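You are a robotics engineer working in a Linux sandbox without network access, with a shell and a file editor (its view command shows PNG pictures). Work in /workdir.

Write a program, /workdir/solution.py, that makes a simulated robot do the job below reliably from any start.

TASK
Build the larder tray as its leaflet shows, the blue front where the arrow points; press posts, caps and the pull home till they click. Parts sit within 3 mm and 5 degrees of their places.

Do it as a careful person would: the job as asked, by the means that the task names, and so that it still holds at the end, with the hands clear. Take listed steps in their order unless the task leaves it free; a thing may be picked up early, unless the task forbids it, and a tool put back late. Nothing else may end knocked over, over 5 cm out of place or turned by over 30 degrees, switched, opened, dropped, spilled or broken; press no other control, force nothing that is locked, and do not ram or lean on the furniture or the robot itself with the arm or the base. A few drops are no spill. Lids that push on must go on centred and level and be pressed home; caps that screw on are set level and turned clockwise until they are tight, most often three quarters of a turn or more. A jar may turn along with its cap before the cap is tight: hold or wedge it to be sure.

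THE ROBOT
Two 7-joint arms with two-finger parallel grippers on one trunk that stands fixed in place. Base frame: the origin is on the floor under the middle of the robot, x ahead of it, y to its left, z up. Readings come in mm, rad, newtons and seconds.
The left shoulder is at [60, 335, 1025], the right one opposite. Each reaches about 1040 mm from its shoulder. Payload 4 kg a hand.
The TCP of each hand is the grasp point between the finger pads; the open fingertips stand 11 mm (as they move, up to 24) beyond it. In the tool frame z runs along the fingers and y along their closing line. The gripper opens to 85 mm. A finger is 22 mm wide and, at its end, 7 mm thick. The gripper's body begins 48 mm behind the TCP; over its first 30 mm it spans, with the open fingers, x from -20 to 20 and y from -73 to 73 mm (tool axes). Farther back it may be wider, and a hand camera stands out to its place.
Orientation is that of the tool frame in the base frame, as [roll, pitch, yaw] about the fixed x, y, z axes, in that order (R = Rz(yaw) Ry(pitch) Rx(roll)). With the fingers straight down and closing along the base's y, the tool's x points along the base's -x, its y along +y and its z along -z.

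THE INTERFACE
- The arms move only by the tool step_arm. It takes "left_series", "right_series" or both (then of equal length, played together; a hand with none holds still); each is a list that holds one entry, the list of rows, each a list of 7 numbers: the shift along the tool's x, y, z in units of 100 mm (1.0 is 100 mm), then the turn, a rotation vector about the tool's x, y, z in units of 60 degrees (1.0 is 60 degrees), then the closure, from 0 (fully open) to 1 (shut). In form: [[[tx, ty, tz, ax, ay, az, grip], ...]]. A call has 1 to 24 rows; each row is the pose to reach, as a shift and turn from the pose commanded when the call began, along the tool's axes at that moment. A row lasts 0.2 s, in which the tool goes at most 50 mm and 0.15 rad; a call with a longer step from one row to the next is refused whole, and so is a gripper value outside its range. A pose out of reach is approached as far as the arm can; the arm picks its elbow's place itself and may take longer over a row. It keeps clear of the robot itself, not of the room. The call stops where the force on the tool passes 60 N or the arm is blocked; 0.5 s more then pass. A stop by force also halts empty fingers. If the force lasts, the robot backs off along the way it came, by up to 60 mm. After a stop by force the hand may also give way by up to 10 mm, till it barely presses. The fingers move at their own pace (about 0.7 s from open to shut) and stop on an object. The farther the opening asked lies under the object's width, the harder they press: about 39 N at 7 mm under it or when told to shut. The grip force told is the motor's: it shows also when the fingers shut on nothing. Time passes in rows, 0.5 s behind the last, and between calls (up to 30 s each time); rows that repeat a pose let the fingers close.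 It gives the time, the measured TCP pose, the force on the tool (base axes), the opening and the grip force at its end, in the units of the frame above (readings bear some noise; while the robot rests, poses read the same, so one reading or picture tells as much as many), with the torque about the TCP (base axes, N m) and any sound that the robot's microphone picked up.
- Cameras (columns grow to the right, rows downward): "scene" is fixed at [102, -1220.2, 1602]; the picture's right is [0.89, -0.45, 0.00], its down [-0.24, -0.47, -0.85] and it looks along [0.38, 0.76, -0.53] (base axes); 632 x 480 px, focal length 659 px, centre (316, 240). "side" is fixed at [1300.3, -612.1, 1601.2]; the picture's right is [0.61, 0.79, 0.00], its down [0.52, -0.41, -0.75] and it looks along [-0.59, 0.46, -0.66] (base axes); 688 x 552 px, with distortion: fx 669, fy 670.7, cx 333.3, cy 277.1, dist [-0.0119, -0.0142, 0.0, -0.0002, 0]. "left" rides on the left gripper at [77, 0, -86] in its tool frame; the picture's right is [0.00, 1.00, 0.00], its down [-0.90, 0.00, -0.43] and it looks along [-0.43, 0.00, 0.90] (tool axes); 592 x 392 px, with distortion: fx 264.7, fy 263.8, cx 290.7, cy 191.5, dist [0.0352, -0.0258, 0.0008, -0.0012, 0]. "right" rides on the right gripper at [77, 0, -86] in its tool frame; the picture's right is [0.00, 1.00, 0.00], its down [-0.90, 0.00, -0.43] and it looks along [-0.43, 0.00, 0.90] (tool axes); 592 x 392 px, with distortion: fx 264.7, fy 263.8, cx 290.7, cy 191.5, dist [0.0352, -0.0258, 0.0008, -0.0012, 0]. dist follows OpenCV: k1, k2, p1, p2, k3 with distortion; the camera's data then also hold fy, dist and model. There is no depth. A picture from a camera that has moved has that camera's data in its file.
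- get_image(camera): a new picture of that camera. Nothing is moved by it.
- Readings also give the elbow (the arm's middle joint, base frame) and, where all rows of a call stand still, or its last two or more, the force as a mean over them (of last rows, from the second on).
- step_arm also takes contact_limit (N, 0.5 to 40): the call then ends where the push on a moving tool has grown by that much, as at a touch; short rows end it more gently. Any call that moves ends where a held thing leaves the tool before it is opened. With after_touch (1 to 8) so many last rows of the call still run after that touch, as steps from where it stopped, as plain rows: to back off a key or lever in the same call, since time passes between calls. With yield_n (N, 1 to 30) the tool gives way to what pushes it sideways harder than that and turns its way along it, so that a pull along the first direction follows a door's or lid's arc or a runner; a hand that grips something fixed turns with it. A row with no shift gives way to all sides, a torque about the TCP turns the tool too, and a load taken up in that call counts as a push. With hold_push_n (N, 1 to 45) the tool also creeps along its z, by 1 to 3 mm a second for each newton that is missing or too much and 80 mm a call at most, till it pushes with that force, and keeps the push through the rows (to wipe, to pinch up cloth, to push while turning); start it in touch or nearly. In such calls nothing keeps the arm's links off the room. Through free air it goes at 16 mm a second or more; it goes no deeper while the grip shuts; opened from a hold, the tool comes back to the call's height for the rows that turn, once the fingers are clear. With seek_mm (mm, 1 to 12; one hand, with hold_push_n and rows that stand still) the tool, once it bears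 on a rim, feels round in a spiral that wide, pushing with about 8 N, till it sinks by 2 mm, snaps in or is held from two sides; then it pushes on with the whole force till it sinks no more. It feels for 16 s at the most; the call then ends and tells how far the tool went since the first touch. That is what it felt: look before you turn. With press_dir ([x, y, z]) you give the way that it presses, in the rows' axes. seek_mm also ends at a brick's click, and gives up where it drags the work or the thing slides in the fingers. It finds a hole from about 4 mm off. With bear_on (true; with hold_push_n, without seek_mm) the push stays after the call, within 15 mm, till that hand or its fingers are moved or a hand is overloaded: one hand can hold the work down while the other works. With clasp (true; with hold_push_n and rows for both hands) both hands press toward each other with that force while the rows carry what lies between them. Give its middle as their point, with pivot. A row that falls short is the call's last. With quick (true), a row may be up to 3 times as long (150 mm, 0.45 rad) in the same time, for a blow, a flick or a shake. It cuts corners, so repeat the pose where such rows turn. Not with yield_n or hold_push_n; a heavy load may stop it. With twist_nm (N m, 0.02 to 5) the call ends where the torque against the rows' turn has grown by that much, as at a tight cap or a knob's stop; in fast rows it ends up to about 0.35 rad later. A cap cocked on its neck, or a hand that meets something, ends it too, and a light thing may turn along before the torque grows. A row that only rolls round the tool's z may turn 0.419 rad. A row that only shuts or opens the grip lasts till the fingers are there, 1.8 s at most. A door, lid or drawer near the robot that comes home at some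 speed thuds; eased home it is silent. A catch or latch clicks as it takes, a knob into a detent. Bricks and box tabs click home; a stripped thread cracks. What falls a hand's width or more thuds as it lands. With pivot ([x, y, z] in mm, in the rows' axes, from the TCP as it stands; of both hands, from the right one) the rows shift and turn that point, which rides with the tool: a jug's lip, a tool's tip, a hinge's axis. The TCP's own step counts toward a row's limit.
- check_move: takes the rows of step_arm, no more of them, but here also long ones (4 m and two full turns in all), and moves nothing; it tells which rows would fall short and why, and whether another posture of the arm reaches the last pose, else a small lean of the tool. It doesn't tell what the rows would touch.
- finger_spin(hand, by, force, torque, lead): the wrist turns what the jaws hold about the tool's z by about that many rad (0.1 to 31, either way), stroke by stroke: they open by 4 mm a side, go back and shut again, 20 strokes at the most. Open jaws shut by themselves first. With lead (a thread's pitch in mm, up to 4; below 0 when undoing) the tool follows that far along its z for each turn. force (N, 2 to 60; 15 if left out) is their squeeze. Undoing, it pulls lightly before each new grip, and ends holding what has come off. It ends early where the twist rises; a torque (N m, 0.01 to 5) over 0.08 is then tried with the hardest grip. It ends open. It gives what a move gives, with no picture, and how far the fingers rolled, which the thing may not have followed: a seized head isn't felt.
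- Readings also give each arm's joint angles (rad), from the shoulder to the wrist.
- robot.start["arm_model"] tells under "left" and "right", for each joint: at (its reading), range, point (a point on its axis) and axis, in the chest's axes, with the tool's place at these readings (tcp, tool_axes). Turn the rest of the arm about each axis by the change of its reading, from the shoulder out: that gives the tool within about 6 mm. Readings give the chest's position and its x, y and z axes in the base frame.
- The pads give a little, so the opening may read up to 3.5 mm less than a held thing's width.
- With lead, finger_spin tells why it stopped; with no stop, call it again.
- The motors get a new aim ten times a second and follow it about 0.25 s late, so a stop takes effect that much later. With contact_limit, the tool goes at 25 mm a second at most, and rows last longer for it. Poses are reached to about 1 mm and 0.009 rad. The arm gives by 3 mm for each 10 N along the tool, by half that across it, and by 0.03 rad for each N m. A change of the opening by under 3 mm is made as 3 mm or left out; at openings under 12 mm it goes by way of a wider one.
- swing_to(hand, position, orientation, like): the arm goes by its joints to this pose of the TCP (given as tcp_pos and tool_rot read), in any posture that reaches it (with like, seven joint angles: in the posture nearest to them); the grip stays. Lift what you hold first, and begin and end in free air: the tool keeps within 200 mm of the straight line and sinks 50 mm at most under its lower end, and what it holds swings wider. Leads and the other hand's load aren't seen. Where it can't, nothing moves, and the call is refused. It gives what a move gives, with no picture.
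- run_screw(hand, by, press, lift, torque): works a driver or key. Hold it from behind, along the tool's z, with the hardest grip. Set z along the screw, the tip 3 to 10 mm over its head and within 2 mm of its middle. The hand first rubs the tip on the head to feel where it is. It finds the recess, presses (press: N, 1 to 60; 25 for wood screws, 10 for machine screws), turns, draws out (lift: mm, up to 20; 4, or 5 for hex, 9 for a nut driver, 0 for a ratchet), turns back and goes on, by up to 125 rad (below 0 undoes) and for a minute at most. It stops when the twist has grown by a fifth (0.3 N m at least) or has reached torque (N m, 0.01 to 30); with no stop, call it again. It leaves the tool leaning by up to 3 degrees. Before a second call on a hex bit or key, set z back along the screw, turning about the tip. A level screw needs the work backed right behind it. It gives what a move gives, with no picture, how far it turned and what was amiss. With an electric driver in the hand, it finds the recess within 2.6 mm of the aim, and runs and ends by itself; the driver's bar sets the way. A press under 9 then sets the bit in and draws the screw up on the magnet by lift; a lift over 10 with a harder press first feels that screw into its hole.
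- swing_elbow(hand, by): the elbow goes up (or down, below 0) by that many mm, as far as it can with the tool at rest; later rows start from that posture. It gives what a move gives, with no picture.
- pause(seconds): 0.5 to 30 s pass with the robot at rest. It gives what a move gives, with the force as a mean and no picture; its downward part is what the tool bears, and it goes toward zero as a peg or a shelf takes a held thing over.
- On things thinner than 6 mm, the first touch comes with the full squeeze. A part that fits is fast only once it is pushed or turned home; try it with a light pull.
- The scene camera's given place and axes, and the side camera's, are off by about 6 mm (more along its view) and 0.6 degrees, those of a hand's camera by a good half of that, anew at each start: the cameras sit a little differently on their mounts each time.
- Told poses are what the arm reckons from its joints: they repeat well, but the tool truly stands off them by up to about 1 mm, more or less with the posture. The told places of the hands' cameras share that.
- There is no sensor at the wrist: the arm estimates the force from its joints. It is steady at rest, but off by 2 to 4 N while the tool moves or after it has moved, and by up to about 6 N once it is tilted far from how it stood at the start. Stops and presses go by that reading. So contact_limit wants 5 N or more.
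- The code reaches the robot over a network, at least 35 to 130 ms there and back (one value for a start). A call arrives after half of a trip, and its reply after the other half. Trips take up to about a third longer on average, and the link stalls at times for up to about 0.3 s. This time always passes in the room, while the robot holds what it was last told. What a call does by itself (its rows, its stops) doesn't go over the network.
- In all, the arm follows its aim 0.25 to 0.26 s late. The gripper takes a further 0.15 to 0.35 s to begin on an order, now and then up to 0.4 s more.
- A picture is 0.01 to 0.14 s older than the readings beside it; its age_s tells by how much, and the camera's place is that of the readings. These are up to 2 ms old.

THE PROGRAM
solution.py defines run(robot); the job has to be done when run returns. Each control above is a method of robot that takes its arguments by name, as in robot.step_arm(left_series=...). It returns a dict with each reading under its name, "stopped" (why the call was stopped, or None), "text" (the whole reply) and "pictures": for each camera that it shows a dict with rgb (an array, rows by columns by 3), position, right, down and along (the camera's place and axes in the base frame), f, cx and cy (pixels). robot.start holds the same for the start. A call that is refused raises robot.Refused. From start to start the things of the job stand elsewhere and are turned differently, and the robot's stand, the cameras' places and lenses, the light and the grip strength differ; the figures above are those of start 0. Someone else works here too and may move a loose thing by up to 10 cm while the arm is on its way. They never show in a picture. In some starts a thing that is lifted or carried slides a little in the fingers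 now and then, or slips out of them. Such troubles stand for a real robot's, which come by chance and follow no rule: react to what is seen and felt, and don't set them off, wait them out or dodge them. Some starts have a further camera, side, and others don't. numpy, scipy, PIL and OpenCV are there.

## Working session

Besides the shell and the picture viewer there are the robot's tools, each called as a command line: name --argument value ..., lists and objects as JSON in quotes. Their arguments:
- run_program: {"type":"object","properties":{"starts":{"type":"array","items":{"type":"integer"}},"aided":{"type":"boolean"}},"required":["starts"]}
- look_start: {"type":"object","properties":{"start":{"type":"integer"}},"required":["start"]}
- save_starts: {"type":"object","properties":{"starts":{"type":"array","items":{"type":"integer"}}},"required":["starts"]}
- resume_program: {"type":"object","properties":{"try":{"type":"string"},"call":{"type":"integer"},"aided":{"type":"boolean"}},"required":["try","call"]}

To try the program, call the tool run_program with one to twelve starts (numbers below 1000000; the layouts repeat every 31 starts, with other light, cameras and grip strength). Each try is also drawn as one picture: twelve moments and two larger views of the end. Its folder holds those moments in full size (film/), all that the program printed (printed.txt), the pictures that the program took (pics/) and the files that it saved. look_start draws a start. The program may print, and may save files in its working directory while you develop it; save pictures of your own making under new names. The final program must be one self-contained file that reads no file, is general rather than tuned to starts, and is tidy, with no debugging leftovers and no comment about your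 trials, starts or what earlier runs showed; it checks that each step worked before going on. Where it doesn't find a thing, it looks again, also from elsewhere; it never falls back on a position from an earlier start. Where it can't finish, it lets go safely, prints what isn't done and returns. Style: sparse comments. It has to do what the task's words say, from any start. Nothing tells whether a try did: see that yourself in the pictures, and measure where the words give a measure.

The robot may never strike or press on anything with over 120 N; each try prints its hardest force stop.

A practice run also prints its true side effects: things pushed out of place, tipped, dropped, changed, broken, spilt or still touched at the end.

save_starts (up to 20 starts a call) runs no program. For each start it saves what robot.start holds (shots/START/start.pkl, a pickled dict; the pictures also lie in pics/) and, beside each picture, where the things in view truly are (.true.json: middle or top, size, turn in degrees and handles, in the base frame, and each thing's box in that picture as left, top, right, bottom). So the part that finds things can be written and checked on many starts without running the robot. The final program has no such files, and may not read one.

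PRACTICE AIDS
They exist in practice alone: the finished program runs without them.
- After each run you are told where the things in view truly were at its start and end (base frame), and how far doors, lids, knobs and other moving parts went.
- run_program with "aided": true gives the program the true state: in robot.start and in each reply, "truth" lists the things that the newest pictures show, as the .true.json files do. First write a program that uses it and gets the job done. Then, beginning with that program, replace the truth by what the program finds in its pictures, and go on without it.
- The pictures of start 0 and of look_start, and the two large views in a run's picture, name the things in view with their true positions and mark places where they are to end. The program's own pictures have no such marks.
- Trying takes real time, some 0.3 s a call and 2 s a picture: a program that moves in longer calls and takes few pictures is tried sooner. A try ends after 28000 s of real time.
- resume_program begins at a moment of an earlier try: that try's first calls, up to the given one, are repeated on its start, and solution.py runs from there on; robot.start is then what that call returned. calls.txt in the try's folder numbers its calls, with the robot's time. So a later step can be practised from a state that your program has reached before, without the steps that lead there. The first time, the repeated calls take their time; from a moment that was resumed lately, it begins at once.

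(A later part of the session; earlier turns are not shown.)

run_program --starts '[2012,2013,2018,2021]'

```text
start 2012: the program ran to its end; ended at 1422 s after 1161 calls; force stops 0; side effects: none; picture: runs/040_start2012/film.png
truly, at the start (base frame, mm): side pane middle [695.0, 390.0, 785.0], turned 0.0 degrees; gallery rail middle [695.0, 235.0, 770.0], turned 0.0 degrees; side pane middle [695.0, 340.0, 785.0], turned 0.0 degrees; gallery rail middle [695.0, 187.0, 770.0], turned 0.0 degrees; front panel middle [763.0, -448.0, 803.0], turned -90.0 degrees; back panel middle [763.0, -396.0, 803.0], turned -90.0 degrees; long divider middle [695.0, 288.0, 781.0], turned 0.0 degrees; cross divider middle [763.0, -344.0, 781.0], turned -90.0 degrees; cross divider middle [763.0, -292.0, 781.0], turned -90.0 degrees; corner post middle [625.0, -271.0, 811.0], turned -90.0 degrees; post cap middle [560.0, -270.0, 758.0], turned -90.0 degrees; corner post middle [625.0, -327.0, 811.0], turned -90.0 degrees; post cap middle [522.0, -69.0, 753.0], turned 1.0 degrees; corner post middle [625.0, -383.0, 811.0], turned -90.0 degrees; post cap middle [569.0, -200.0, 758.0], turned 3.0 degrees; corner post middle [625.0, -439.0, 811.0], turned -90.0 degrees
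truly, at the end (base frame, mm): side pane middle [624.0, -30.0, 797.0], turned -90.0 degrees; gallery rail middle [805.0, -30.0, 854.0], turned 90.0 degrees; side pane middle [805.0, -29.0, 797.0], turned -90.0 degrees; gallery rail middle [625.0, -30.0, 854.0], turned -90.0 degrees; front panel middle [715.0, 121.0, 815.0], turned -90.0 degrees; back panel middle [715.0, -180.0, 815.0], turned -90.0 degrees; long divider middle [715.0, -30.0, 788.0], turned -90.0 degrees; cross divider middle [714.0, 20.0, 788.0], turned -90.0 degrees; cross divider middle [715.0, -80.0, 788.0], turned -90.0 degrees; corner post middle [805.0, 120.0, 814.0], turned 0.0 degrees; post cap middle [805.0, -180.0, 870.0], turned -90.0 degrees; corner post middle [805.0, -180.0, 814.0], turned -179.0 degrees; post cap middle [625.0, 120.0, 870.0], turned 0.0 degrees; corner post middle [625.0, 120.0, 814.0], turned -90.0 degrees; post cap middle [805.0, 120.0, 870.0], turned 0.0 degrees; corner post middle [625.0, -180.0, 814.0], turned -89.0 degrees
Setback: cap 4 cannot be watched
The tray is built.

start 2013: the program ran to its end; ended at 1117 s after 775 calls; force stops 0; side effects: none; picture: runs/040_start2013/film.png
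truly, at the start (base frame, mm): side pane middle [695.0, 440.0, 785.0], turned 0.0 degrees; gallery rail middle [695.0, 285.0, 770.0], turned 0.0 degrees; side pane middle [695.0, 390.0, 785.0], turned 0.0 degrees; gallery rail middle [695.0, 237.0, 770.0], turned 0.0 degrees; front panel middle [763.0, -398.0, 803.0], turned -90.0 degrees; back panel middle [763.0, -346.0, 803.0], turned -90.0 degrees; long divider middle [695.0, 338.0, 781.0], turned 0.0 degrees; cross divider middle [763.0, -294.0, 781.0], turned -90.0 degrees; cross divider middle [763.0, -242.0, 781.0], turned -90.0 degrees; corner post middle [625.0, -221.0, 811.0], turned -90.0 degrees; post cap middle [580.0, -177.0, 758.0], turned 17.0 degrees; corner post middle [625.0, -277.0, 811.0], turned -90.0 degrees; post cap middle [532.0, -111.0, 758.0], turned 37.0 degrees; corner post middle [625.0, -333.0, 811.0], turned -90.0 degrees; post cap middle [556.0, -230.0, 758.0], turned 12.0 degrees; corner post middle [625.0, -389.0, 811.0], turned -90.0 degrees
truly, at the end (base frame, mm): side pane middle [625.0, 19.0, 797.0], turned -90.0 degrees; gallery rail middle [805.0, 20.0, 854.0], turned 90.0 degrees; side pane middle [805.0, 19.0, 797.0], turned -90.0 degrees; gallery rail middle [625.0, 20.0, 854.0], turned -90.0 degrees; front panel middle [714.0, 170.0, 815.0], turned -90.0 degrees; back panel middle [716.0, -130.0, 815.0], turned -90.0 degrees; long divider middle [715.0, 20.0, 788.0], turned -90.0 degrees; cross divider middle [714.0, 70.0, 788.0], turned -90.0 degrees; cross divider middle [715.0, -30.0, 788.0], turned -90.0 degrees; corner post middle [805.0, 170.0, 814.0], turned 0.0 degrees; post cap middle [805.0, -130.0, 870.0], turned -1.0 degrees; corner post middle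 [805.0, -130.0, 814.0], turned 180.0 degrees; post cap middle [805.0, 170.0, 870.0], turned 90.0 degrees; corner post middle [625.0, 170.0, 814.0], turned -89.0 degrees; post cap middle [625.0, -130.0, 870.0], turned 0.0 degrees; corner post middle [625.0, -130.0, 814.0], turned -90.0 degrees
The tray is built.

start 2018: the program ran to its end; ended at 2363 s after 1407 calls; force stops 0; side effects: none; picture: runs/040_start2018/film.png
truly, at the start (base frame, mm): side pane middle [695.0, 490.0, 785.0], turned 0.0 degrees; gallery rail middle [695.0, 335.0, 770.0], turned 0.0 degrees; side pane middle [695.0, 440.0, 785.0], turned 0.0 degrees; gallery rail middle [695.0, 287.0, 770.0], turned 0.0 degrees; front panel middle [763.0, -348.0, 803.0], turned -90.0 degrees; back panel middle [763.0, -296.0, 803.0], turned -90.0 degrees; long divider middle [695.0, 388.0, 781.0], turned 0.0 degrees; cross divider middle [763.0, -244.0, 781.0], turned -90.0 degrees; cross divider middle [763.0, -192.0, 781.0], turned -90.0 degrees; corner post middle [625.0, -171.0, 811.0], turned -90.0 degrees; post cap middle [533.0, -217.0, 758.0], turned -100.0 degrees; corner post middle [625.0, -227.0, 811.0], turned -90.0 degrees; post cap middle [582.0, -234.0, 758.0], turned -158.0 degrees; corner post middle [625.0, -283.0, 811.0], turned -90.0 degrees; post cap middle [578.0, -16.0, 758.0], turned -101.0 degrees; corner post middle [625.0, -339.0, 811.0], turned -90.0 degrees
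truly, at the end (base frame, mm): side pane middle [627.0, 71.0, 797.0], turned -90.0 degrees; gallery rail middle [808.0, 71.0, 854.0], turned 90.0 degrees; side pane middle [808.0, 70.0, 797.0], turned -90.0 degrees; gallery rail middle [628.0, 70.0, 854.0], turned -90.0 degrees; front panel middle [718.0, 220.0, 815.0], turned -90.0 degrees; back panel middle [717.0, -79.0, 815.0], turned -90.0 degrees; long divider middle [718.0, 71.0, 788.0], turned -90.0 degrees; cross divider middle [719.0, 121.0, 788.0], turned -90.0 degrees; cross divider middle [718.0, 21.0, 788.0], turned -90.0 degrees; corner post middle [808.0, 221.0, 814.0], turned 0.0 degrees; post cap middle [808.0, 221.0, 870.0], turned -90.0 degrees; corner post middle [808.0, -79.0, 814.0], turned 0.0 degrees; post cap middle [808.0, -79.0, 870.0], turned -180.0 degrees; corner post middle [628.0, 221.0, 814.0], turned -90.0 degrees; post cap middle [628.0, 221.0, 870.0], turned -90.0 degrees; corner post middle [628.0, -79.0, 814.0], turned -89.0 degrees
Setback: cross divider 1 slipped out of the fingers
Setback: back panel does not go in
Setback: the left arm was stopped (out of reach)
Setback: the fingers missed rail 1
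Setback: the right arm was stopped (stopped in row 1 (right hand): the held thing left the tool; the commanded pose is now the measured one)
Setback: the right arm was stopped (stopped in row 1 (right hand): the held thing left the tool; the commanded pose is now the measured one)
Setback: rail 1 shifts in the fingers
Setback: rail 1 shifts in the fingers
Setback: no fingertip can reach pull
Setback: pull did not click
Setback: pull did not click
The tray is built.

start 2021: the program ran to its end; ended at 1203 s after 816 calls; force stops 0; side effects: none; picture: runs/040_start2021/film.png
truly, at the start (base frame, mm): side pane middle [695.0, 490.0, 785.0], turned 0.0 degrees; gallery rail middle [695.0, 335.0, 770.0], turned 0.0 degrees; side pane middle [695.0, 440.0, 785.0], turned 0.0 degrees; gallery rail middle [695.0, 287.0, 770.0], turned 0.0 degrees; front panel middle [763.0, -348.0, 803.0], turned -90.0 degrees; back panel middle [763.0, -296.0, 803.0], turned -90.0 degrees; long divider middle [695.0, 388.0, 781.0], turned 0.0 degrees; cross divider middle [763.0, -244.0, 781.0], turned -90.0 degrees; cross divider middle [763.0, -192.0, 781.0], turned -90.0 degrees; corner post middle [625.0, -171.0, 811.0], turned -90.0 degrees; post cap middle [518.0, -149.0, 752.0], turned -179.0 degrees; corner post middle [625.0, -227.0, 811.0], turned -90.0 degrees; post cap middle [542.0, -54.0, 758.0], turned -109.0 degrees; corner post middle [625.0, -283.0, 811.0], turned -90.0 degrees; post cap middle [549.0, -277.0, 758.0], turned -56.0 degrees; corner post middle [625.0, -339.0, 811.0], turned -90.0 degrees
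truly, at the end (base frame, mm): side pane middle [625.0, 71.0, 797.0], turned -90.0 degrees; gallery rail middle [805.0, 71.0, 854.0], turned -90.0 degrees; side pane middle [805.0, 70.0, 797.0], turned -90.0 degrees; gallery rail middle [625.0, 71.0, 854.0], turned -90.0 degrees; front panel middle [715.0, 221.0, 815.0], turned -90.0 degrees; back panel middle [716.0, -79.0, 815.0], turned -90.0 degrees; long divider middle [715.0, 70.0, 788.0], turned -90.0 degrees; cross divider middle [715.0, 121.0, 788.0], turned -90.0 degrees; cross divider middle [715.0, 21.0, 788.0], turned -90.0 degrees; corner post middle [806.0, 220.0, 814.0], turned 0.0 degrees; post cap middle [806.0, 220.0, 870.0], turned 180.0 degrees; corner post middle [805.0, -80.0, 814.0], turned 0.0 degrees; post cap middle [626.0, 221.0, 870.0], turned -90.0 degrees; corner post middle [626.0, 221.0, 814.0], turned -90.0 degrees; post cap middle [805.0, -80.0, 870.0], turned -90.0 degrees; corner post middle [625.0, -79.0, 814.0], turned -90.0 degrees
Setback: front panel was not found
The tray is built.
```

```bash
cd /workdir; for s in 2012 2013 2018 2021; do echo $s; ls runs/040_start$s | tr '\n' ' '; ls runs/040_start$s/film | tr '\n' ' '; ls runs/040_start$s/pics | wc -l; done
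```

```text
2012
calls.txt film film.png pics printed.txt solution.py 00_0s.png 01_60s.png 02_101s.png 03_158s.png 04_248s.png 05_341s.png 06_522s.png 07_677s.png 08_838s.png 09_1030s.png 10_1205s.png 11_1422s.png 660
2013
calls.txt film film.png pics printed.txt solution.py 00_0s.png 01_42s.png 02_87s.png 03_127s.png 04_181s.png 05_253s.png 06_394s.png 07_546s.png 08_715s.png 09_841s.png 10_983s.png 11_1117s.png 370
2018
calls.txt film film.png pics printed.txt solution.py 00_0s.png 01_67s.png 02_121s.png 03_197s.png 04_306s.png 05_499s.png 06_822s.png 07_1023s.png 08_1265s.png 09_1566s.png 10_1930s.png 11_2363s.png 696
2021
calls.txt film film.png pics printed.txt solution.py 00_0s.png 01_41s.png 02_89s.png 03_153s.png 04_215s.png 05_297s.png 06_409s.png 07_560s.png 08_731s.png 09_902s.png 10_1055s.png 11_1203s.png 394
```

View /workdir/runs/040_start2018/film.png

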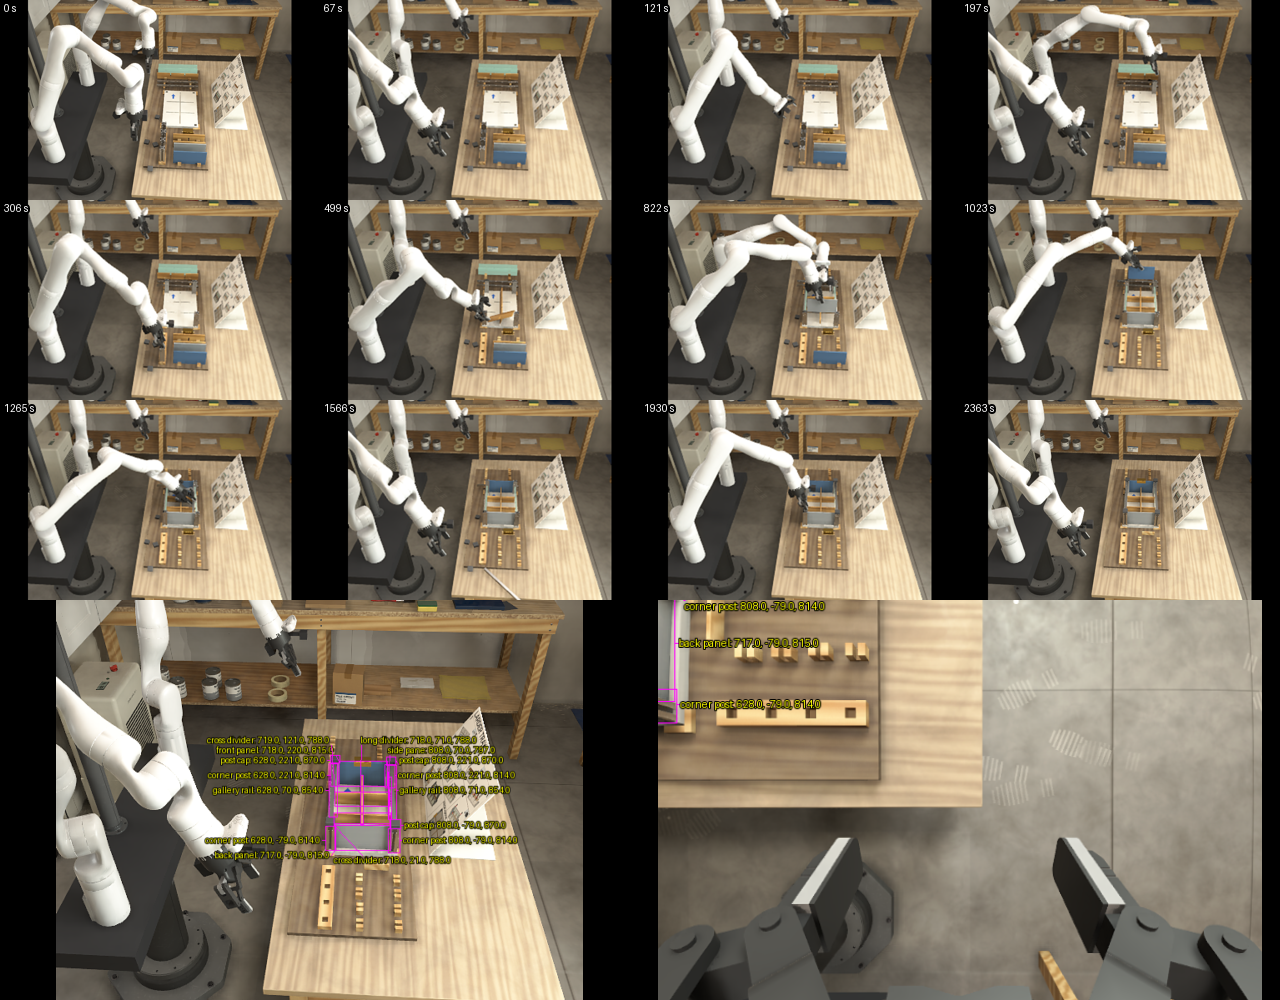

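```bash
cd /workdir; ls runs/040_start2018/pics | grep png | tail -12 | tr '\n' ' '; echo; tail -60 runs/040_start2018/calls.txt | cut -c1-200
```

```text
935_right.png 944_left.png 945_right.png 955_left.png 956_right.png 965_left.png 966_right.png 975_left.png 976_right.png 990_right.png 993_right.png 996_right.png 
1348 2250.1 s check_move
1349 2251.9 s step_arm
1350 2253.7 s step_arm
1351 2253.8 s get_image
1352 2253.9 s check_move
1353 2256.6 s step_arm
1354 2256.7 s get_image
1355 2256.8 s check_move
1356 2259.5 s step_arm
1357 2259.6 s get_image
1358 2266.8 s check_move
1359 2268.8 s step_arm
1360 2268.9 s get_image
1361 2269.0 s check_move
1362 2271.8 s step_arm
1363 2271.8 s get_image
1364 2271.9 s check_move
1365 2275.1 s step_arm
1366 2275.2 s get_image
1367 2306.4 s step_arm
1368 2306.5 s check_move
1369 2309.1 s step_arm
1370 2309.2 s check_move
1371 2312.5 s step_arm
1372 2312.6 s get_image
1373 2312.9 s check_move
1374 2313.8 s step_arm
1375 2315.8 s step_arm
1376 2317.5 s step_arm
1377 2318.6 s step_arm
1378 2320.5 s step_arm
1379 2320.6 s check_move
1380 2321.6 s step_arm
1381 2324.3 s step_arm
1382 2324.4 s check_move
1383 2328.7 s step_arm
1384 2328.8 s get_image
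1385 2328.9 s get_image
1386 2332.2 s step_arm
1387 2333.5 s step_arm
1388 2335.3 s step_arm
1389 2335.4 s get_image
1390 2335.5 s get_image
1391 2339.6 s step_arm
1392 2341.2 s step_arm
1393 2342.8 s step_arm
1394 2342.9 s get_image
1395 2343.0 s get_image
1396 2347.2 s step_arm
1397 2347.3 s check_move
1398 2348.3 s step_arm
1399 2349.7 s step_arm
1400 2351.0 s step_arm
1401 2352.4 s step_arm
1402 2353.8 s step_arm
1403 2355.6 s step_arm
1404 2355.6 s check_move
1405 2358.8 s step_arm
1406 2358.9 s check_move
1407 2363.3 s step_arm
```

```bash
cd /workdir; cat w/src/d_job.py | sed -n 1,520p
```

```text
# ---------------------------------------------------------------- grips

HOVER = 14    # over the first gate, where a held part is measured
POOR_MATCH, FAIR_MATCH, GOOD_MATCH = 0.45, 0.6, 0.72    # shares of a part's edges that are found where they should be
LOOKOUTS = [(-150, -330), (-150, -60), (20, -470), (160, 0), (140, -330), (-150, 300), (20, 470), (140, 330)]
PAD = np.array([(x, 0, -z) for x in np.linspace(-10, 10, 11) for z in np.r_[0.5:8, 9:37:2]])    # from the fingertip


@dataclass(eq=False)
class Grip:
    cost: float
    pose: np.ndarray     # of the tool in the part's frame
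    patch: np.ndarray    # middle of the contact
    roll: float          # of the hand against the part, till the jaws have turned it
    width: float
    opening: float

    def __post_init__(self):
        self.approach = about(self.patch, turn(X, self.roll)) @ self.pose


@dataclass
class Plan:
    cost: float
    arm: Arm
    grip: Grip
    goal: np.ndarray = None    # None if the part must change hands first
    way: np.ndarray = None     # from the part to where the hand comes from
    lift: np.ndarray = None
    drag: np.ndarray = None    # of the part, before it is gripped


def cheapest(plans):
    return min(filter(None, plans), key=lambda plan: plan.cost, default=None)


@functools.lru_cache(None)
def grip_pose(kind, pitch, depth):
    """Tool pose in the part's frame with the pads centred on it, and the middle of their contact."""
    length = tip(kind.thick)
    tool = at(0, 0, kind.top - depth + 11 * abs(math.sin(pitch * DEG))) @ lean(pitch) @ at(z=-length)
    pad = apply(tool, [(x, 0, length - z) for x in np.linspace(-11, 11, 12) for z in np.linspace(0, 37, 25)])
    patch = pad[(pad[:, Z] < kind.top) & (pad[:, Z] > kind.low[Z])].mean(0)
    return at(-patch[X]) @ tool, at(z=patch[Z])


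@functools.lru_cache(None)
def grips(kind):
    """The grips from above with which a part can be mounted."""
    sides, found = [turn(Z, angle) for angle in ((0, 180) if len(kind.turns) < 4 else kind.turns)], []
    sides += [CAP_FLIP @ side for side in sides if kind is CAP]
    for pitch, depth, offset, side, roll in itertools.product(kind.pitches, kind.depths, kind.offsets, sides, kind.rolls):
        tool, patch = side @ at(offset) @ np.array(grip_pose(kind, pitch, depth))
        cost = 0.3 * abs(pitch - 20) + 0.3 * abs(offset) + 26 * (1 - depth / kind.depths[0]) + 1.5 * abs(roll)
        found.append(Grip(cost, tool, patch, roll, kind.thick, kind.thick + 9 + 0.3 * abs(roll)))
    return found


def odd_grip(kind, numbers, may_roll):
    """A grip from any side, or None. Numbers in [-1, 1] choose its axis, side, place, direction, roll and play."""
    axes = np.nonzero(kind.half < 31)[0]
    axis = axes[int((numbers[0] + 1) / 2.001 * len(axes))]
    point = kind.middle + numbers[2:5] * (kind.half + 1) * (np.arange(3) != axis)
    tips = at(*point) @ (turn(Z, 90), at(), turn(X, 90))[axis] @ turn(Z, 180 * (numbers[1] > 0)) @ turn(Y, 200 * numbers[5])
    width, roll = 2 * kind.half[axis], 65 * numbers[6] * abs(numbers[6]) * may_roll
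    touch = np.all([within(apply(tips @ at(y=sign * (width / 2 - 1)), PAD), kind.solids) for sign in SIGNS], 0)
    areas = touch * np.where(PAD[:, Z] > -8, 2, 4)
    if areas.sum() < 60:
        return None
    patch = tips @ at(*np.average(PAD, 0, areas))
    lever = norm(patch[:3, 3] - kind.middle)
    cost = (2000 + 25 * lever) / areas.sum() + 0.1 * lever + abs(roll) * (0.5 if width < 7 else 1.2)
    grip = Grip(cost, tips @ at(z=-tip(width)), patch, roll, width, round(width + 10 + 4 * numbers[7] + 0.2 * abs(roll)))
    hands = np.concatenate([grip.approach @ hand_solids(grip.opening), grip.pose @ hand_solids(round(width) + 4)])
    return grip if grip.opening <= 85 and gap(hands, kind.solids, 2) > 1.5 else None


def upright(kind, grip):
    """The grip on a part that looks alike several ways up, told so that it comes from above."""
    return replace(grip, pose=min((kind.turned(X, angle) @ grip.pose for angle in kind.tumbles), key=lambda pose: pose[Z, Z]))


def compatible(a, b):
    """Whether two hands can come to these grips, and leave them, one after the other."""
    return all(gap(a.pose @ at(z=-i) @ hand_solids(round(a.width) + 10), b.pose @ at(z=-j) @ hand_solids(round(b.width) + 14)) > room
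               for i, j, room in ((0, 0, 7), (0, 30, 7), (30, 0, 7), (90, 0, 30), (0, 80, 30)))


def raised(seat, height):
    return seat @ at(z=height) if seat[Z, Z] > 0.9 else at(z=height) @ seat


def over_seat(arm, kind, seat, hold, height):
    """Tool pose that holds the part at a height over its seat, or None if that is out of reach.

    At the arm's full stretch a long part leans towards the robot, as far as its play allows.
    """
    engaged = np.clip(kind.gates[-1] - height, 0, kind.top)
    for roll in np.arange(0, math.atan2(kind.play, max(engaged, 12)) / DEG + 0.01, 0.25):
        for sign in SIGNS:
            tool = raised(seat, height) @ about(at(z=engaged / 2), turn(X, sign * roll)) @ inv(hold)
            if arm.reaches(tool):
                return tool
    return None


def release_height(arm, kind, seat, hold, world):
    """How far down the hand can go with the part; a pane slides the rest of the way in its grooves."""
    for height in range(0, 66 if kind is PANE else 1, 3):
        tool = over_seat(arm, kind, seat, hold, height)
        if tool is not None and gap(arm.hand(tool, kind.thick + 9), world) > (5 if kind is PANE else 1.5):
            return height
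    return None


def delivery_cost(arm, kind, seat, grip, world, room=6):
    if (seat @ grip)[Z, Z] > -0.3 or norm(arm.stretch(seat @ grip)) > REACH + 30:
        return math.inf
    hover = over_seat(arm, kind, seat, inv(grip), kind.gates[0] + HOVER + 10)
    height = release_height(arm, kind, seat, inv(grip), world) if hover is not None and arm.easy(hover) else None
    if height is None:
        return math.inf
    last = over_seat(arm, kind, seat, inv(grip), height)
    room = min(room, gap(arm.hand(last, kind.thick + 9), world))
    return 0.5 * height + 3 * apart(seat @ grip, last)[1] + 2 * max(0, 6 - room) + arm.effort(last)


# ---------------------------------------------------------------- the job

class Job:
    def __init__(self, robot):
        self.robot = Link(robot)
        self.arms = [Arm(self.robot, 'left'), Arm(self.robot, 'right')]
        self.base = Thing('base', BASE)
        self.fixtures = Thing('fixtures', FIXTURES, ORANGE)
        self.parts = [Thing(*entry) for entry in LEAFLET]
        self.last_view = {}
        self.handled = None
        self.returning = False
        self.rng = np.random.default_rng(0)
        self.tried = []    # tool poses at which the present step has gripped already

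    @property
    def board(self):
        return self.fixtures.pose

    def other(self, arm):
        return self.arms[arm is self.arms[0]]

    def things(self, *without):
        return [t for t in (self.base, self.fixtures, *self.parts) if t.pose is not None and t not in without]

    def solids(self, *without):
        return np.concatenate([boxes((0, 1, 0, 1, 0, 1))] + [thing.solids for thing in self.things(*without)])

    # -------- moving

    def route(self, arm, goal):
        """Poses that lead to the goal clear of everything: straight, or up, across and down."""
        other = self.other(arm)
        world, rival = self.solids(arm.load), np.concatenate([other.hand(), other.links()])

        def room(tool):
            body = arm.whole(tool)
            return min(gap(body, world), gap(body, rival) - 12)

        def leg(a, b, needed):
            poses = [arm.drawn_in(pose) for pose in steps(a, b, 13, 2.7)]
            return poses[2::3] + poses[-1:] if all(room(pose) > needed for pose in poses[::-1]) else None

        start = arm.aim
        tight = min(12, room(start) - 1), np.clip(gap(arm.body(goal), world) - 1, 1, 12)
        if room(arm.drawn_in(goal)) <= tight[1]:
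            return None
        low = min(start[2, 3], goal[2, 3])
        for height in low + np.arange(0, 360, 20):
            a, b = (at(z=max(0, height - pose[2, 3])) @ pose for pose in (start, goal))
            across = room(arm.drawn_in(a)) > 12 and leg(a, b, 12)
            legs = across and [leg(start, a, tight[0]), across, leg(b, goal, tight[1])]
            if legs and all(legs):
                return legs[0][:len(legs[0]) * (height > start[2, 3])] + across + legs[2][:len(legs[2]) * (height > goal[2, 3])]
        return None

    def try_travel(self, arm, goal):
        if max(apart(arm.aim, goal)) < 1:
            return True
        poses = self.route(arm, goal)
        if not poses or not arm.can_follow(poses):
            return False
        arm.move(*poses, speed=48)
        return True

    def travel(self, arm, goal):
        if self.try_travel(arm, goal):
            return
        for each in (self.other(arm), arm):
            if each is arm or not each.load:
                self.park(each)
                if self.try_travel(arm, goal):
                    return
        raise Setback(f'no free way for the {arm.name} arm')

    def reach(self, arm, goal):
        """Travels with an empty hand, by way of the plain posture if the wrist is or gets tangled."""
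        if not arm.tangled():
            self.travel(arm, goal)
        if arm.tangled():
            self.park(arm)
            self.travel(arm, goal)

    def park(self, arm):
        """Takes the arm out of the way and gives it its plain posture."""
        other = self.other(arm)
        for _ in range(2):
            arrived, rise = self.try_travel(arm, arm.park), at(z=max(0, arm.park[Z, 3] - arm.aim[Z, 3]))
            if arrived or any(self.try_travel(arm, arm.drawn_in(at(-back, arm.side * out) @ rise @ arm.aim))
                              for back, out in ((100, 150), (100, 0), (0, 0), (0, -100))):
                break
            self.try_travel(arm, arm.drawn_in(arm.aim @ at(z=-100)))
            if not other.load:
                self.try_travel(other, other.park)
        else:
            raise Setback(f'the {arm.name} arm cannot withdraw')
        if not arm.load and (not arrived or abs(arm.joints[[2, 4, 6]]).max() > 0.9):
            arm.swing_home()

    def set_jaws(self, arm, opening):
        """Opens or shuts an empty hand, away from where it is if something stands in the fingers' way."""
        sweep = np.concatenate([arm.hand(opening=width) for width in np.linspace(arm.opening, opening, 7)])
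        if gap(sweep, self.solids()) < 3:
            self.park(arm)
        arm.jaws(opening)

    def open_wide(self, arm):
        if arm.opening < 80 and not arm.load:
            self.set_jaws(arm, 85)

    # -------- looking

    def hands(self, arm):
        return np.concatenate([arm.hand()[:-1], self.other(arm).hand(), self.other(arm).links()])

    def look(self, arm):
        for _ in range(3):
            picture = self.robot('get_image', camera=arm.name)['pictures'][arm.name]
            if norm(picture['position'] - (arm.pose @ CAMERA)[:3, 3]) < 1.8:
                break
            arm.read(self.robot('pause', seconds=0.5))
        self.last_view[arm] = View(arm, picture, self.hands(arm))
        return self.last_view[arm]

    def overlook(self, point, distance):
        """A picture of the place from above, by the nearer hand if it can get there."""
        for arm in sorted(self.arms, key=lambda arm: norm(arm.shoulder - point)):
            self.park(self.other(arm))
            for pitch in (20, 35):
                if self.try_travel(arm, arm.drawn_in(aimed(point, distance, lean(pitch)))):
                    self.open_wide(arm)
                    return self.look(arm)
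        raise Setback('no hand can look over the table')

    def look_round(self, point, distance, part=None):
        """Pictures of a place from up to three sides."""
        arm = min(self.arms, key=lambda arm: norm(arm.shoulder - point))
        world, screens, options, views, rays = self.solids(), self.solids(part), [], [], []
        for bearing, roll, pitch in itertools.product((-50, -25, 0, 25, 50), (-35, -18, 0, 18, 35), (5, 25, 45, 60)):
            tool = aimed(point, distance, turn(Z, bearing) @ turn(X, roll) @ lean(pitch))
            eye = (tool @ CAMERA)[:3, 3]
            if arm.easy(tool) and gap(arm.hand(tool, 85), world) > 20:
                blind = hidden(eye, point + CUBE * [10, 10, 2] + [0, 0, 4], screens, 0).mean()
                options.append((tool, unit(eye - point), 300 * blind))

        def cost(option):
            tool, ray, blind = option
            alike = sum(max(0, 55 - math.acos(min(1, ray @ other)) / DEG) for other in rays)
            return arm.effort(tool) + 0.1 * apart(arm.aim, tool)[1] + 60 * abs(ray[Z] - 0.83) + alike + blind

        self.park(self.other(arm))
        if arm.tangled():
            self.park(arm)
        while options and len(views) < 3:
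            options.sort(key=cost)
            tool, ray, _ = options.pop(0)
            if self.try_travel(arm, tool):
                self.open_wide(arm)
                views.append(self.look(arm))
                rays.append(ray)
        return views

    def locate_cap(self, spot):
        """The pose of the cap that lies at the spot, or None."""
        views = self.look_round(spot, 160)
        if len(views) < 2:
            return None
        cap = Thing('cap', CAP, pose=guess_cap(views, spot, self.board))
        share = adjust(views, [([cap], cap.pose, spread(2, 2, 2, 4, 4, 4))], self.solids, (2.5, 2, 1.5))[cap]
        drop = min(np.arange(-6, 6.1, 0.25), key=lambda z: abs(gap(at(z=-z) @ cap.solids, self.solids())))
        return right_way_up(views, at(z=-drop) @ cap.pose) if share > 0.55 and abs(drop) < 5 else None

    def loose_caps(self):
        """Looks over the table for the caps whose place is not known; returns those whose place then is."""
        caps = [part for part in self.parts if part.kind is CAP and not part.done]
        lost = [cap for cap in caps if cap.pose is None]
        for x, y in LOOKOUTS:
            if lost:
                view = self.overlook(apply(self.board, [x, y, BOARD_TOP]), 330)
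                for spot in grey_spots(view, self.board, self.solids()):
                    if lost and all(norm(cap.centre - spot) > 20 for cap in caps if cap not in lost):
                        lost[0].pose = self.locate_cap(spot)
                        lost = [cap for cap in caps if cap.pose is None]
        return [cap for cap in caps if cap not in lost]

    def settle(self, views, part):
        """Fits a roughly known part, trying it every way up. Returns the share of its edges that match."""
        self.fit_tray(views)
        kind, rough, world, fits = part.kind, part.pose, self.solids(part), []
        floors = np.concatenate([self.base.solids, self.fixtures.solids[:2]])
        for yaw, pitch in itertools.product((0, 180), range(0, 360, 30 if kind is PULL else 180)):
            part.pose = rough @ kind.turned(Z, yaw) @ kind.turned(Y, pitch)
            for sigma in (spread(3, 3, 3, 3, 3, 3), spread(1, 1, 1, 1, 1, 1)):
                sigma[3:] *= np.minimum(1, 50 / np.sqrt(kind.half @ kind.half - kind.half ** 2))
                frame = part.pose @ at(*kind.middle)
                search(views, part, world, frame, sigma, 12)
                share = adjust(views, [([part], frame, 2 * sigma)], self.solids, (2.5, 2, 1.5))[part]
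                if not fits and kind.half[X] > 40:
                    slide(views, part, world)
                    rough = part.pose
            if not part.near(self.board, part.home) and not part.near(self.base.pose, part.seat):
                part.pose = at(z=min(3, -gap(part.solids, floors, 0))) @ part.pose
                share *= -5 < gap(part.solids, world) < 6
            fits.append(((share - 0.5) * sum(len(view.visible(part, world)[0]) for view in views), share, part.pose))
        _, share, pose = max(fits, key=lambda fit: fit[0])
        part.pose = max((pose @ kind.turned(X, angle) for angle in kind.tumbles), key=lambda pose: pose[Z, Z])
        if kind is CAP:
            part.pose = right_way_up(views, part.pose)
        return share

    def find_again(self, part):
        """Looks for the part round the place where it was last, then all over the table."""
        frame, spots, best = self.board, LOOKOUTS, (0.55, None)
        likely = [self.base.pose @ part.seat] + ([] if part.home is None else [frame @ part.home])
        if part.pose is not None:
            likely.append(part.pose)
            last = np.clip(apply(inv(frame), part.centre)[:2], *TABLE)
            spots = [last] if part.kind is CAP else [last, *spots]    # loose_caps searches on for a cap
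        for x, y in spots:
            part.pose, views, clues = None, [], []
            for distance in (300, max(180, 1.6 * part.kind.half[X])):
                spot = apply(frame, [x, y, 30]) if part.pose is None else part.centre
                views += self.look_round(spot, distance, part)
                clues += [Clues(view, part, frame, self.things(part)) for view in views[len(clues):]]
                if clues:
                    part.pose = guess_part(clues, frame, self.solids(part), likely)
                    likely.append(part.pose)
            share = self.settle(views, part) if clues else 0
            if share > 0.65:
                return
            if share > best[0] and len(spots) > 1:
                best = share, part.pose
        part.pose = best[1]
        if part.pose is None and part.kind is not CAP:
            raise Setback(f'{part.name} is lost')

    def sort_panels(self):
        """Takes the blue one of the two panels for the front. Their top edges show the colour best."""
        back, front = [part for part in self.parts if part.kind is PANEL]
        edge = [[(x, y, PANEL.top) for y in (-2, 0, 2)] for x in range(-70, 41, 5)]
        for distance in (240, 300, 200):
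            view = self.overlook((back.centre + front.centre) / 2 + [-20, 0, 45], distance)
            lead = np.median(np.subtract(*(blueness(view.colour(apply(p.pose, edge))).max(1) for p in (front, back))))
            if lead < -0.06:
                back.home, front.home, back.pose, front.pose = front.home, back.home, front.pose, back.pose
            if abs(lead) > 0.06:
                return
        raise Setback('the blue front was not found')

    def find_base(self):
        for arm in self.arms:
            arm.jaws(85)
            arm.swing_home()
        for arm, x, inward in [(arm, x, inward) for x, inward in ((110, 370), (40, 170)) for arm in self.arms]:
            self.travel(arm, at(x, -arm.side * inward, 30) @ arm.park)
            views = [self.look(arm)]
            self.base.pose = guess_base(views[0])
            search(views, self.base, self.solids(self.base), self.base.pose, spread(5, 5, 12, 0, 0, 2))
            group = [self.base], self.base.pose, spread(9, 9, 20, 0, 0, 3)
            if adjust(views, [group], self.solids, (5, 3, 2))[self.base] > 0.6:
                return views
            self.base.pose = None
            self.park(arm)
        raise Setback('the base plate was not found')

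    def calibrate(self):
        """Finds the base plate and, from several views of it, how each camera sits on its hand."""
        views = self.find_base()
        for rise, enough in ((0, 0.7), (40, 0.6)):
            self.lay_out(self.base.pose[Z, 3])
            middle = self.base.pose[:3, 3]
            for arm in self.arms:
                spun = [at(*middle + [-75, 40 * arm.side, 165]) @ lean(8) @ turn(Z, spin) for spin in (-60, 60)]
                for tool in [aimed(middle, 280, lean(25)), *spun, aimed(middle, 270, lean(55))]:
                    if self.try_travel(arm, at(z=rise) @ tool):
                        views.append(self.look(arm))
                self.park(arm)
            group = [self.base], self.base.pose, spread(9, 9, 9, 0, 0, 1)
            share = adjust(views, [group], self.solids, (12, 9, 7, 5, 3, 2, 1.5), calibrate=True)[self.base]
            if share > enough and len(views) > 8:
                return self.lay_out(self.base.pose[Z, 3])
        raise Setback('the cameras could not be calibrated')

    def lay_out(self, height):
        """Takes the board to lie under the base plate, and the parts that are not in work to be in their places."""
        self.fixtures.pose = levelled(self.base.pose, height)
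        for part in self.parts:
            if part.done:
                part.pose = self.base.pose @ part.seat
            elif part.home is not None and part is not self.handled:
                part.pose = self.board @ part.home

    def tray(self):
        """The base and the posts that are fast in it, as a group to fit."""
        posts = [part for part in self.parts if part.done and part.kind is POST]
        return [self.base, *posts], self.base.pose, spread(0.8, 0.8, 0, 0, 0, 0.2)

    def fit_tray(self, views):
        """Fits the tray. If it matches badly, it may have been pushed or tipped onto its frame: searches for it then."""
        if adjust(views, [self.tray()], self.solids, (4, 2))[self.base] > 0.8 or len(views) < 2:
            return
        done, height, last = [part for part in self.parts if part.done], self.board[Z, 3], self.base.pose
        tray, others = Thing('tray', assembly(done), pose=last), self.solids(self.base, self.fixtures, *done)
        if sum(len(view.visible(tray, others)[0]) for view in views) < 300:
            return
        bar = max(0.55, 0.15 + adjust(views, [([tray], last, spread(0.3, 0.3, 0, 0, 0, 0.1))], lambda _: others, (2, 1.5))[tray])
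        for start, sigma in ((levelled(last, height), spread(10, 10, 0, 0, 0, 1.5)), (last, spread(10, 10, 4, 2, 2.5, 1.5))):
            tray.pose = start
            search(views, tray, others, start, sigma, 18)
            share = adjust(views, [([tray], start, sigma)], lambda _: others, (2.5, 1.5))[tray]
            if share > bar:
                self.base.pose, bar = tray.pose, share + 0.12
                self.lay_out(height)
        adjust(views, [self.tray()], self.solids, (4, 2))

    def fit(self, views, part, frame, sigma, good=GOOD_MATCH):
        """Fits a part near its expected pose, together with the tray; tells whether it was there."""
        self.fit_tray(views)
        expected = part.pose
        best = POOR_MATCH, expected
        for widen in (1, 3, 7):
            part.pose = expected
            search(views, part, self.solids(part), frame, sigma * widen, 3 + 3 * widen)
            share = adjust(views, [self.tray(), ([part], frame, sigma * widen)], self.solids, (2.5, 2, 1.5))[part]
            if share > best[0] + 0.03:
                best = share, part.pose
            if best[0] > good:
                break
        part.pose = best[1]
        return best[0] > POOR_MATCH

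    def measure(self, arm, afresh=False):
        """Finds how the held part sits in the fingers."""
        part, views = arm.load, [self.look(each) for each in self.arms]
        play = arm.pose @ at(z=12), spread(2.5, 0.6, 2.5, 0.5, 2, 0.4)
        seen = self.fit(views, part, *play)
        if afresh and slide(views, part, self.solids(part)):
            seen = self.fit(views, part, *play)
        if not seen:
            raise Setback(f'{part.name} was not seen in the fingers')
        arm.hold = inv(arm.pose) @ part.pose

    def watch(self, arm, part, tools):
        """Sends the other hand to where its camera best shows the part that arm holds at these poses."""
        helper, world = self.other(arm), self.solids(part)
        ghosts = [Thing(part.name, part.kind, pose=tool @ arm.hold) for tool in tools]
        busy = [np.concatenate([arm.hand(tool), arm.links(tool)]) for tool in tools]
        own = [self.last_view[arm].imagined(tool, arm.hand(tool)[:-1]) for tool in tools]
        taken = np.concatenate([*busy, *(ghost.solids for ghost in ghosts), arm.hand(at(z=60) @ tools[0]), arm.links()])
        target, options = np.mean([ghost.centre for ghost in ghosts], 0), []
        for bearing, pitch, distance in itertools.product(range(-30, 106, 15), (48, 60, 72), (210, 260, 330)):
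            tool = aimed(target, distance, lean(pitch, -helper.side * bearing))
            hand = helper.hand(tool, 85)
            if helper.easy(tool) and gap(hand, world) > 15 and gap(np.concatenate([hand, helper.links(tool)]), taken) > 30:
                views = [self.last_view[helper].imagined(tool, np.concatenate([hand[:-1], b])) for b in busy]
                options.append((sum(doubt(pair, ghost, world) for *pair, ghost in zip(own, views, ghosts)), tool))
        self.open_wide(helper)
        if not any(self.try_travel(helper, tool) for _, tool in sorted(options, key=lambda option: option[0])[:20]):
            raise Setback(f'{part.name} cannot be watched')

    # -------- handling

    def seats(self, part):
        return [(0, part.seat @ turn(Z, angle)) for angle in part.kind.turns]

    def homes(self, part):
        return [(0, inv(self.base.pose) @ self.board @ part.home @ turn(Z, angle)) for angle in part.kind.turns]

    def resting_places(self):
        """Free places on the board for a cap: upright or, at a price, on its edge."""
        turns = [turn(Z, angle) for angle in CAP.turns]
        on_edge = [a @ at(6, 0, CAP.high[X]) @ turn(Y, -90) @ b for a in turns for b in turns]
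        spots = [at(-150, y, BOARD_TOP) for y in range(-360, 361, 60)]
        return [(price + 0.04 * abs(spot[1, 3] - best), inv(self.base.pose) @ self.board @ spot @ pose) for spot in spots
                if gap(self.board @ spot @ boxes((-25, 25, -38, 38, 2, 30)), self.solids()) > 0
                for price, best, poses in ((0, 0, turns), (60, -300, on_edge)) for pose in poses]

    def repeats(self, tool):
        return sum(max(apart(tool, earlier)) < 18 for earlier in self.tried)

    def plan(self, part, goals, world=None):
        """The easiest way to take the part straight to one of the goals, each a price and a pose in the kit's frame."""
        kind, options, best = part.kind, [], None
        world = self.solids(part) if world is None else world
        for grip, arm in itertools.product(grips(kind), self.arms):
            tool = part.pose @ grip.approach
            if tool[Z, Z] < -0.3 and arm.easy(tool) and arm.reaches(shifted(tool, upward(tool), 60)) and self.repeats(tool) < 3:
                options.append((grip.cost + arm.effort(tool) + 10 * self.repeats(tool), arm, tool, grip))
        for first, arm, tool, grip in sorted(options, key=lambda option: option[0]):
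            if best and first >= best.cost:
                break
            way, other = upward(tool), self.other(arm)
            path = [tool, shifted(tool, way, 25), shifted(tool, way, 60), at(z=35) @ shifted(tool, way, 60)]
```

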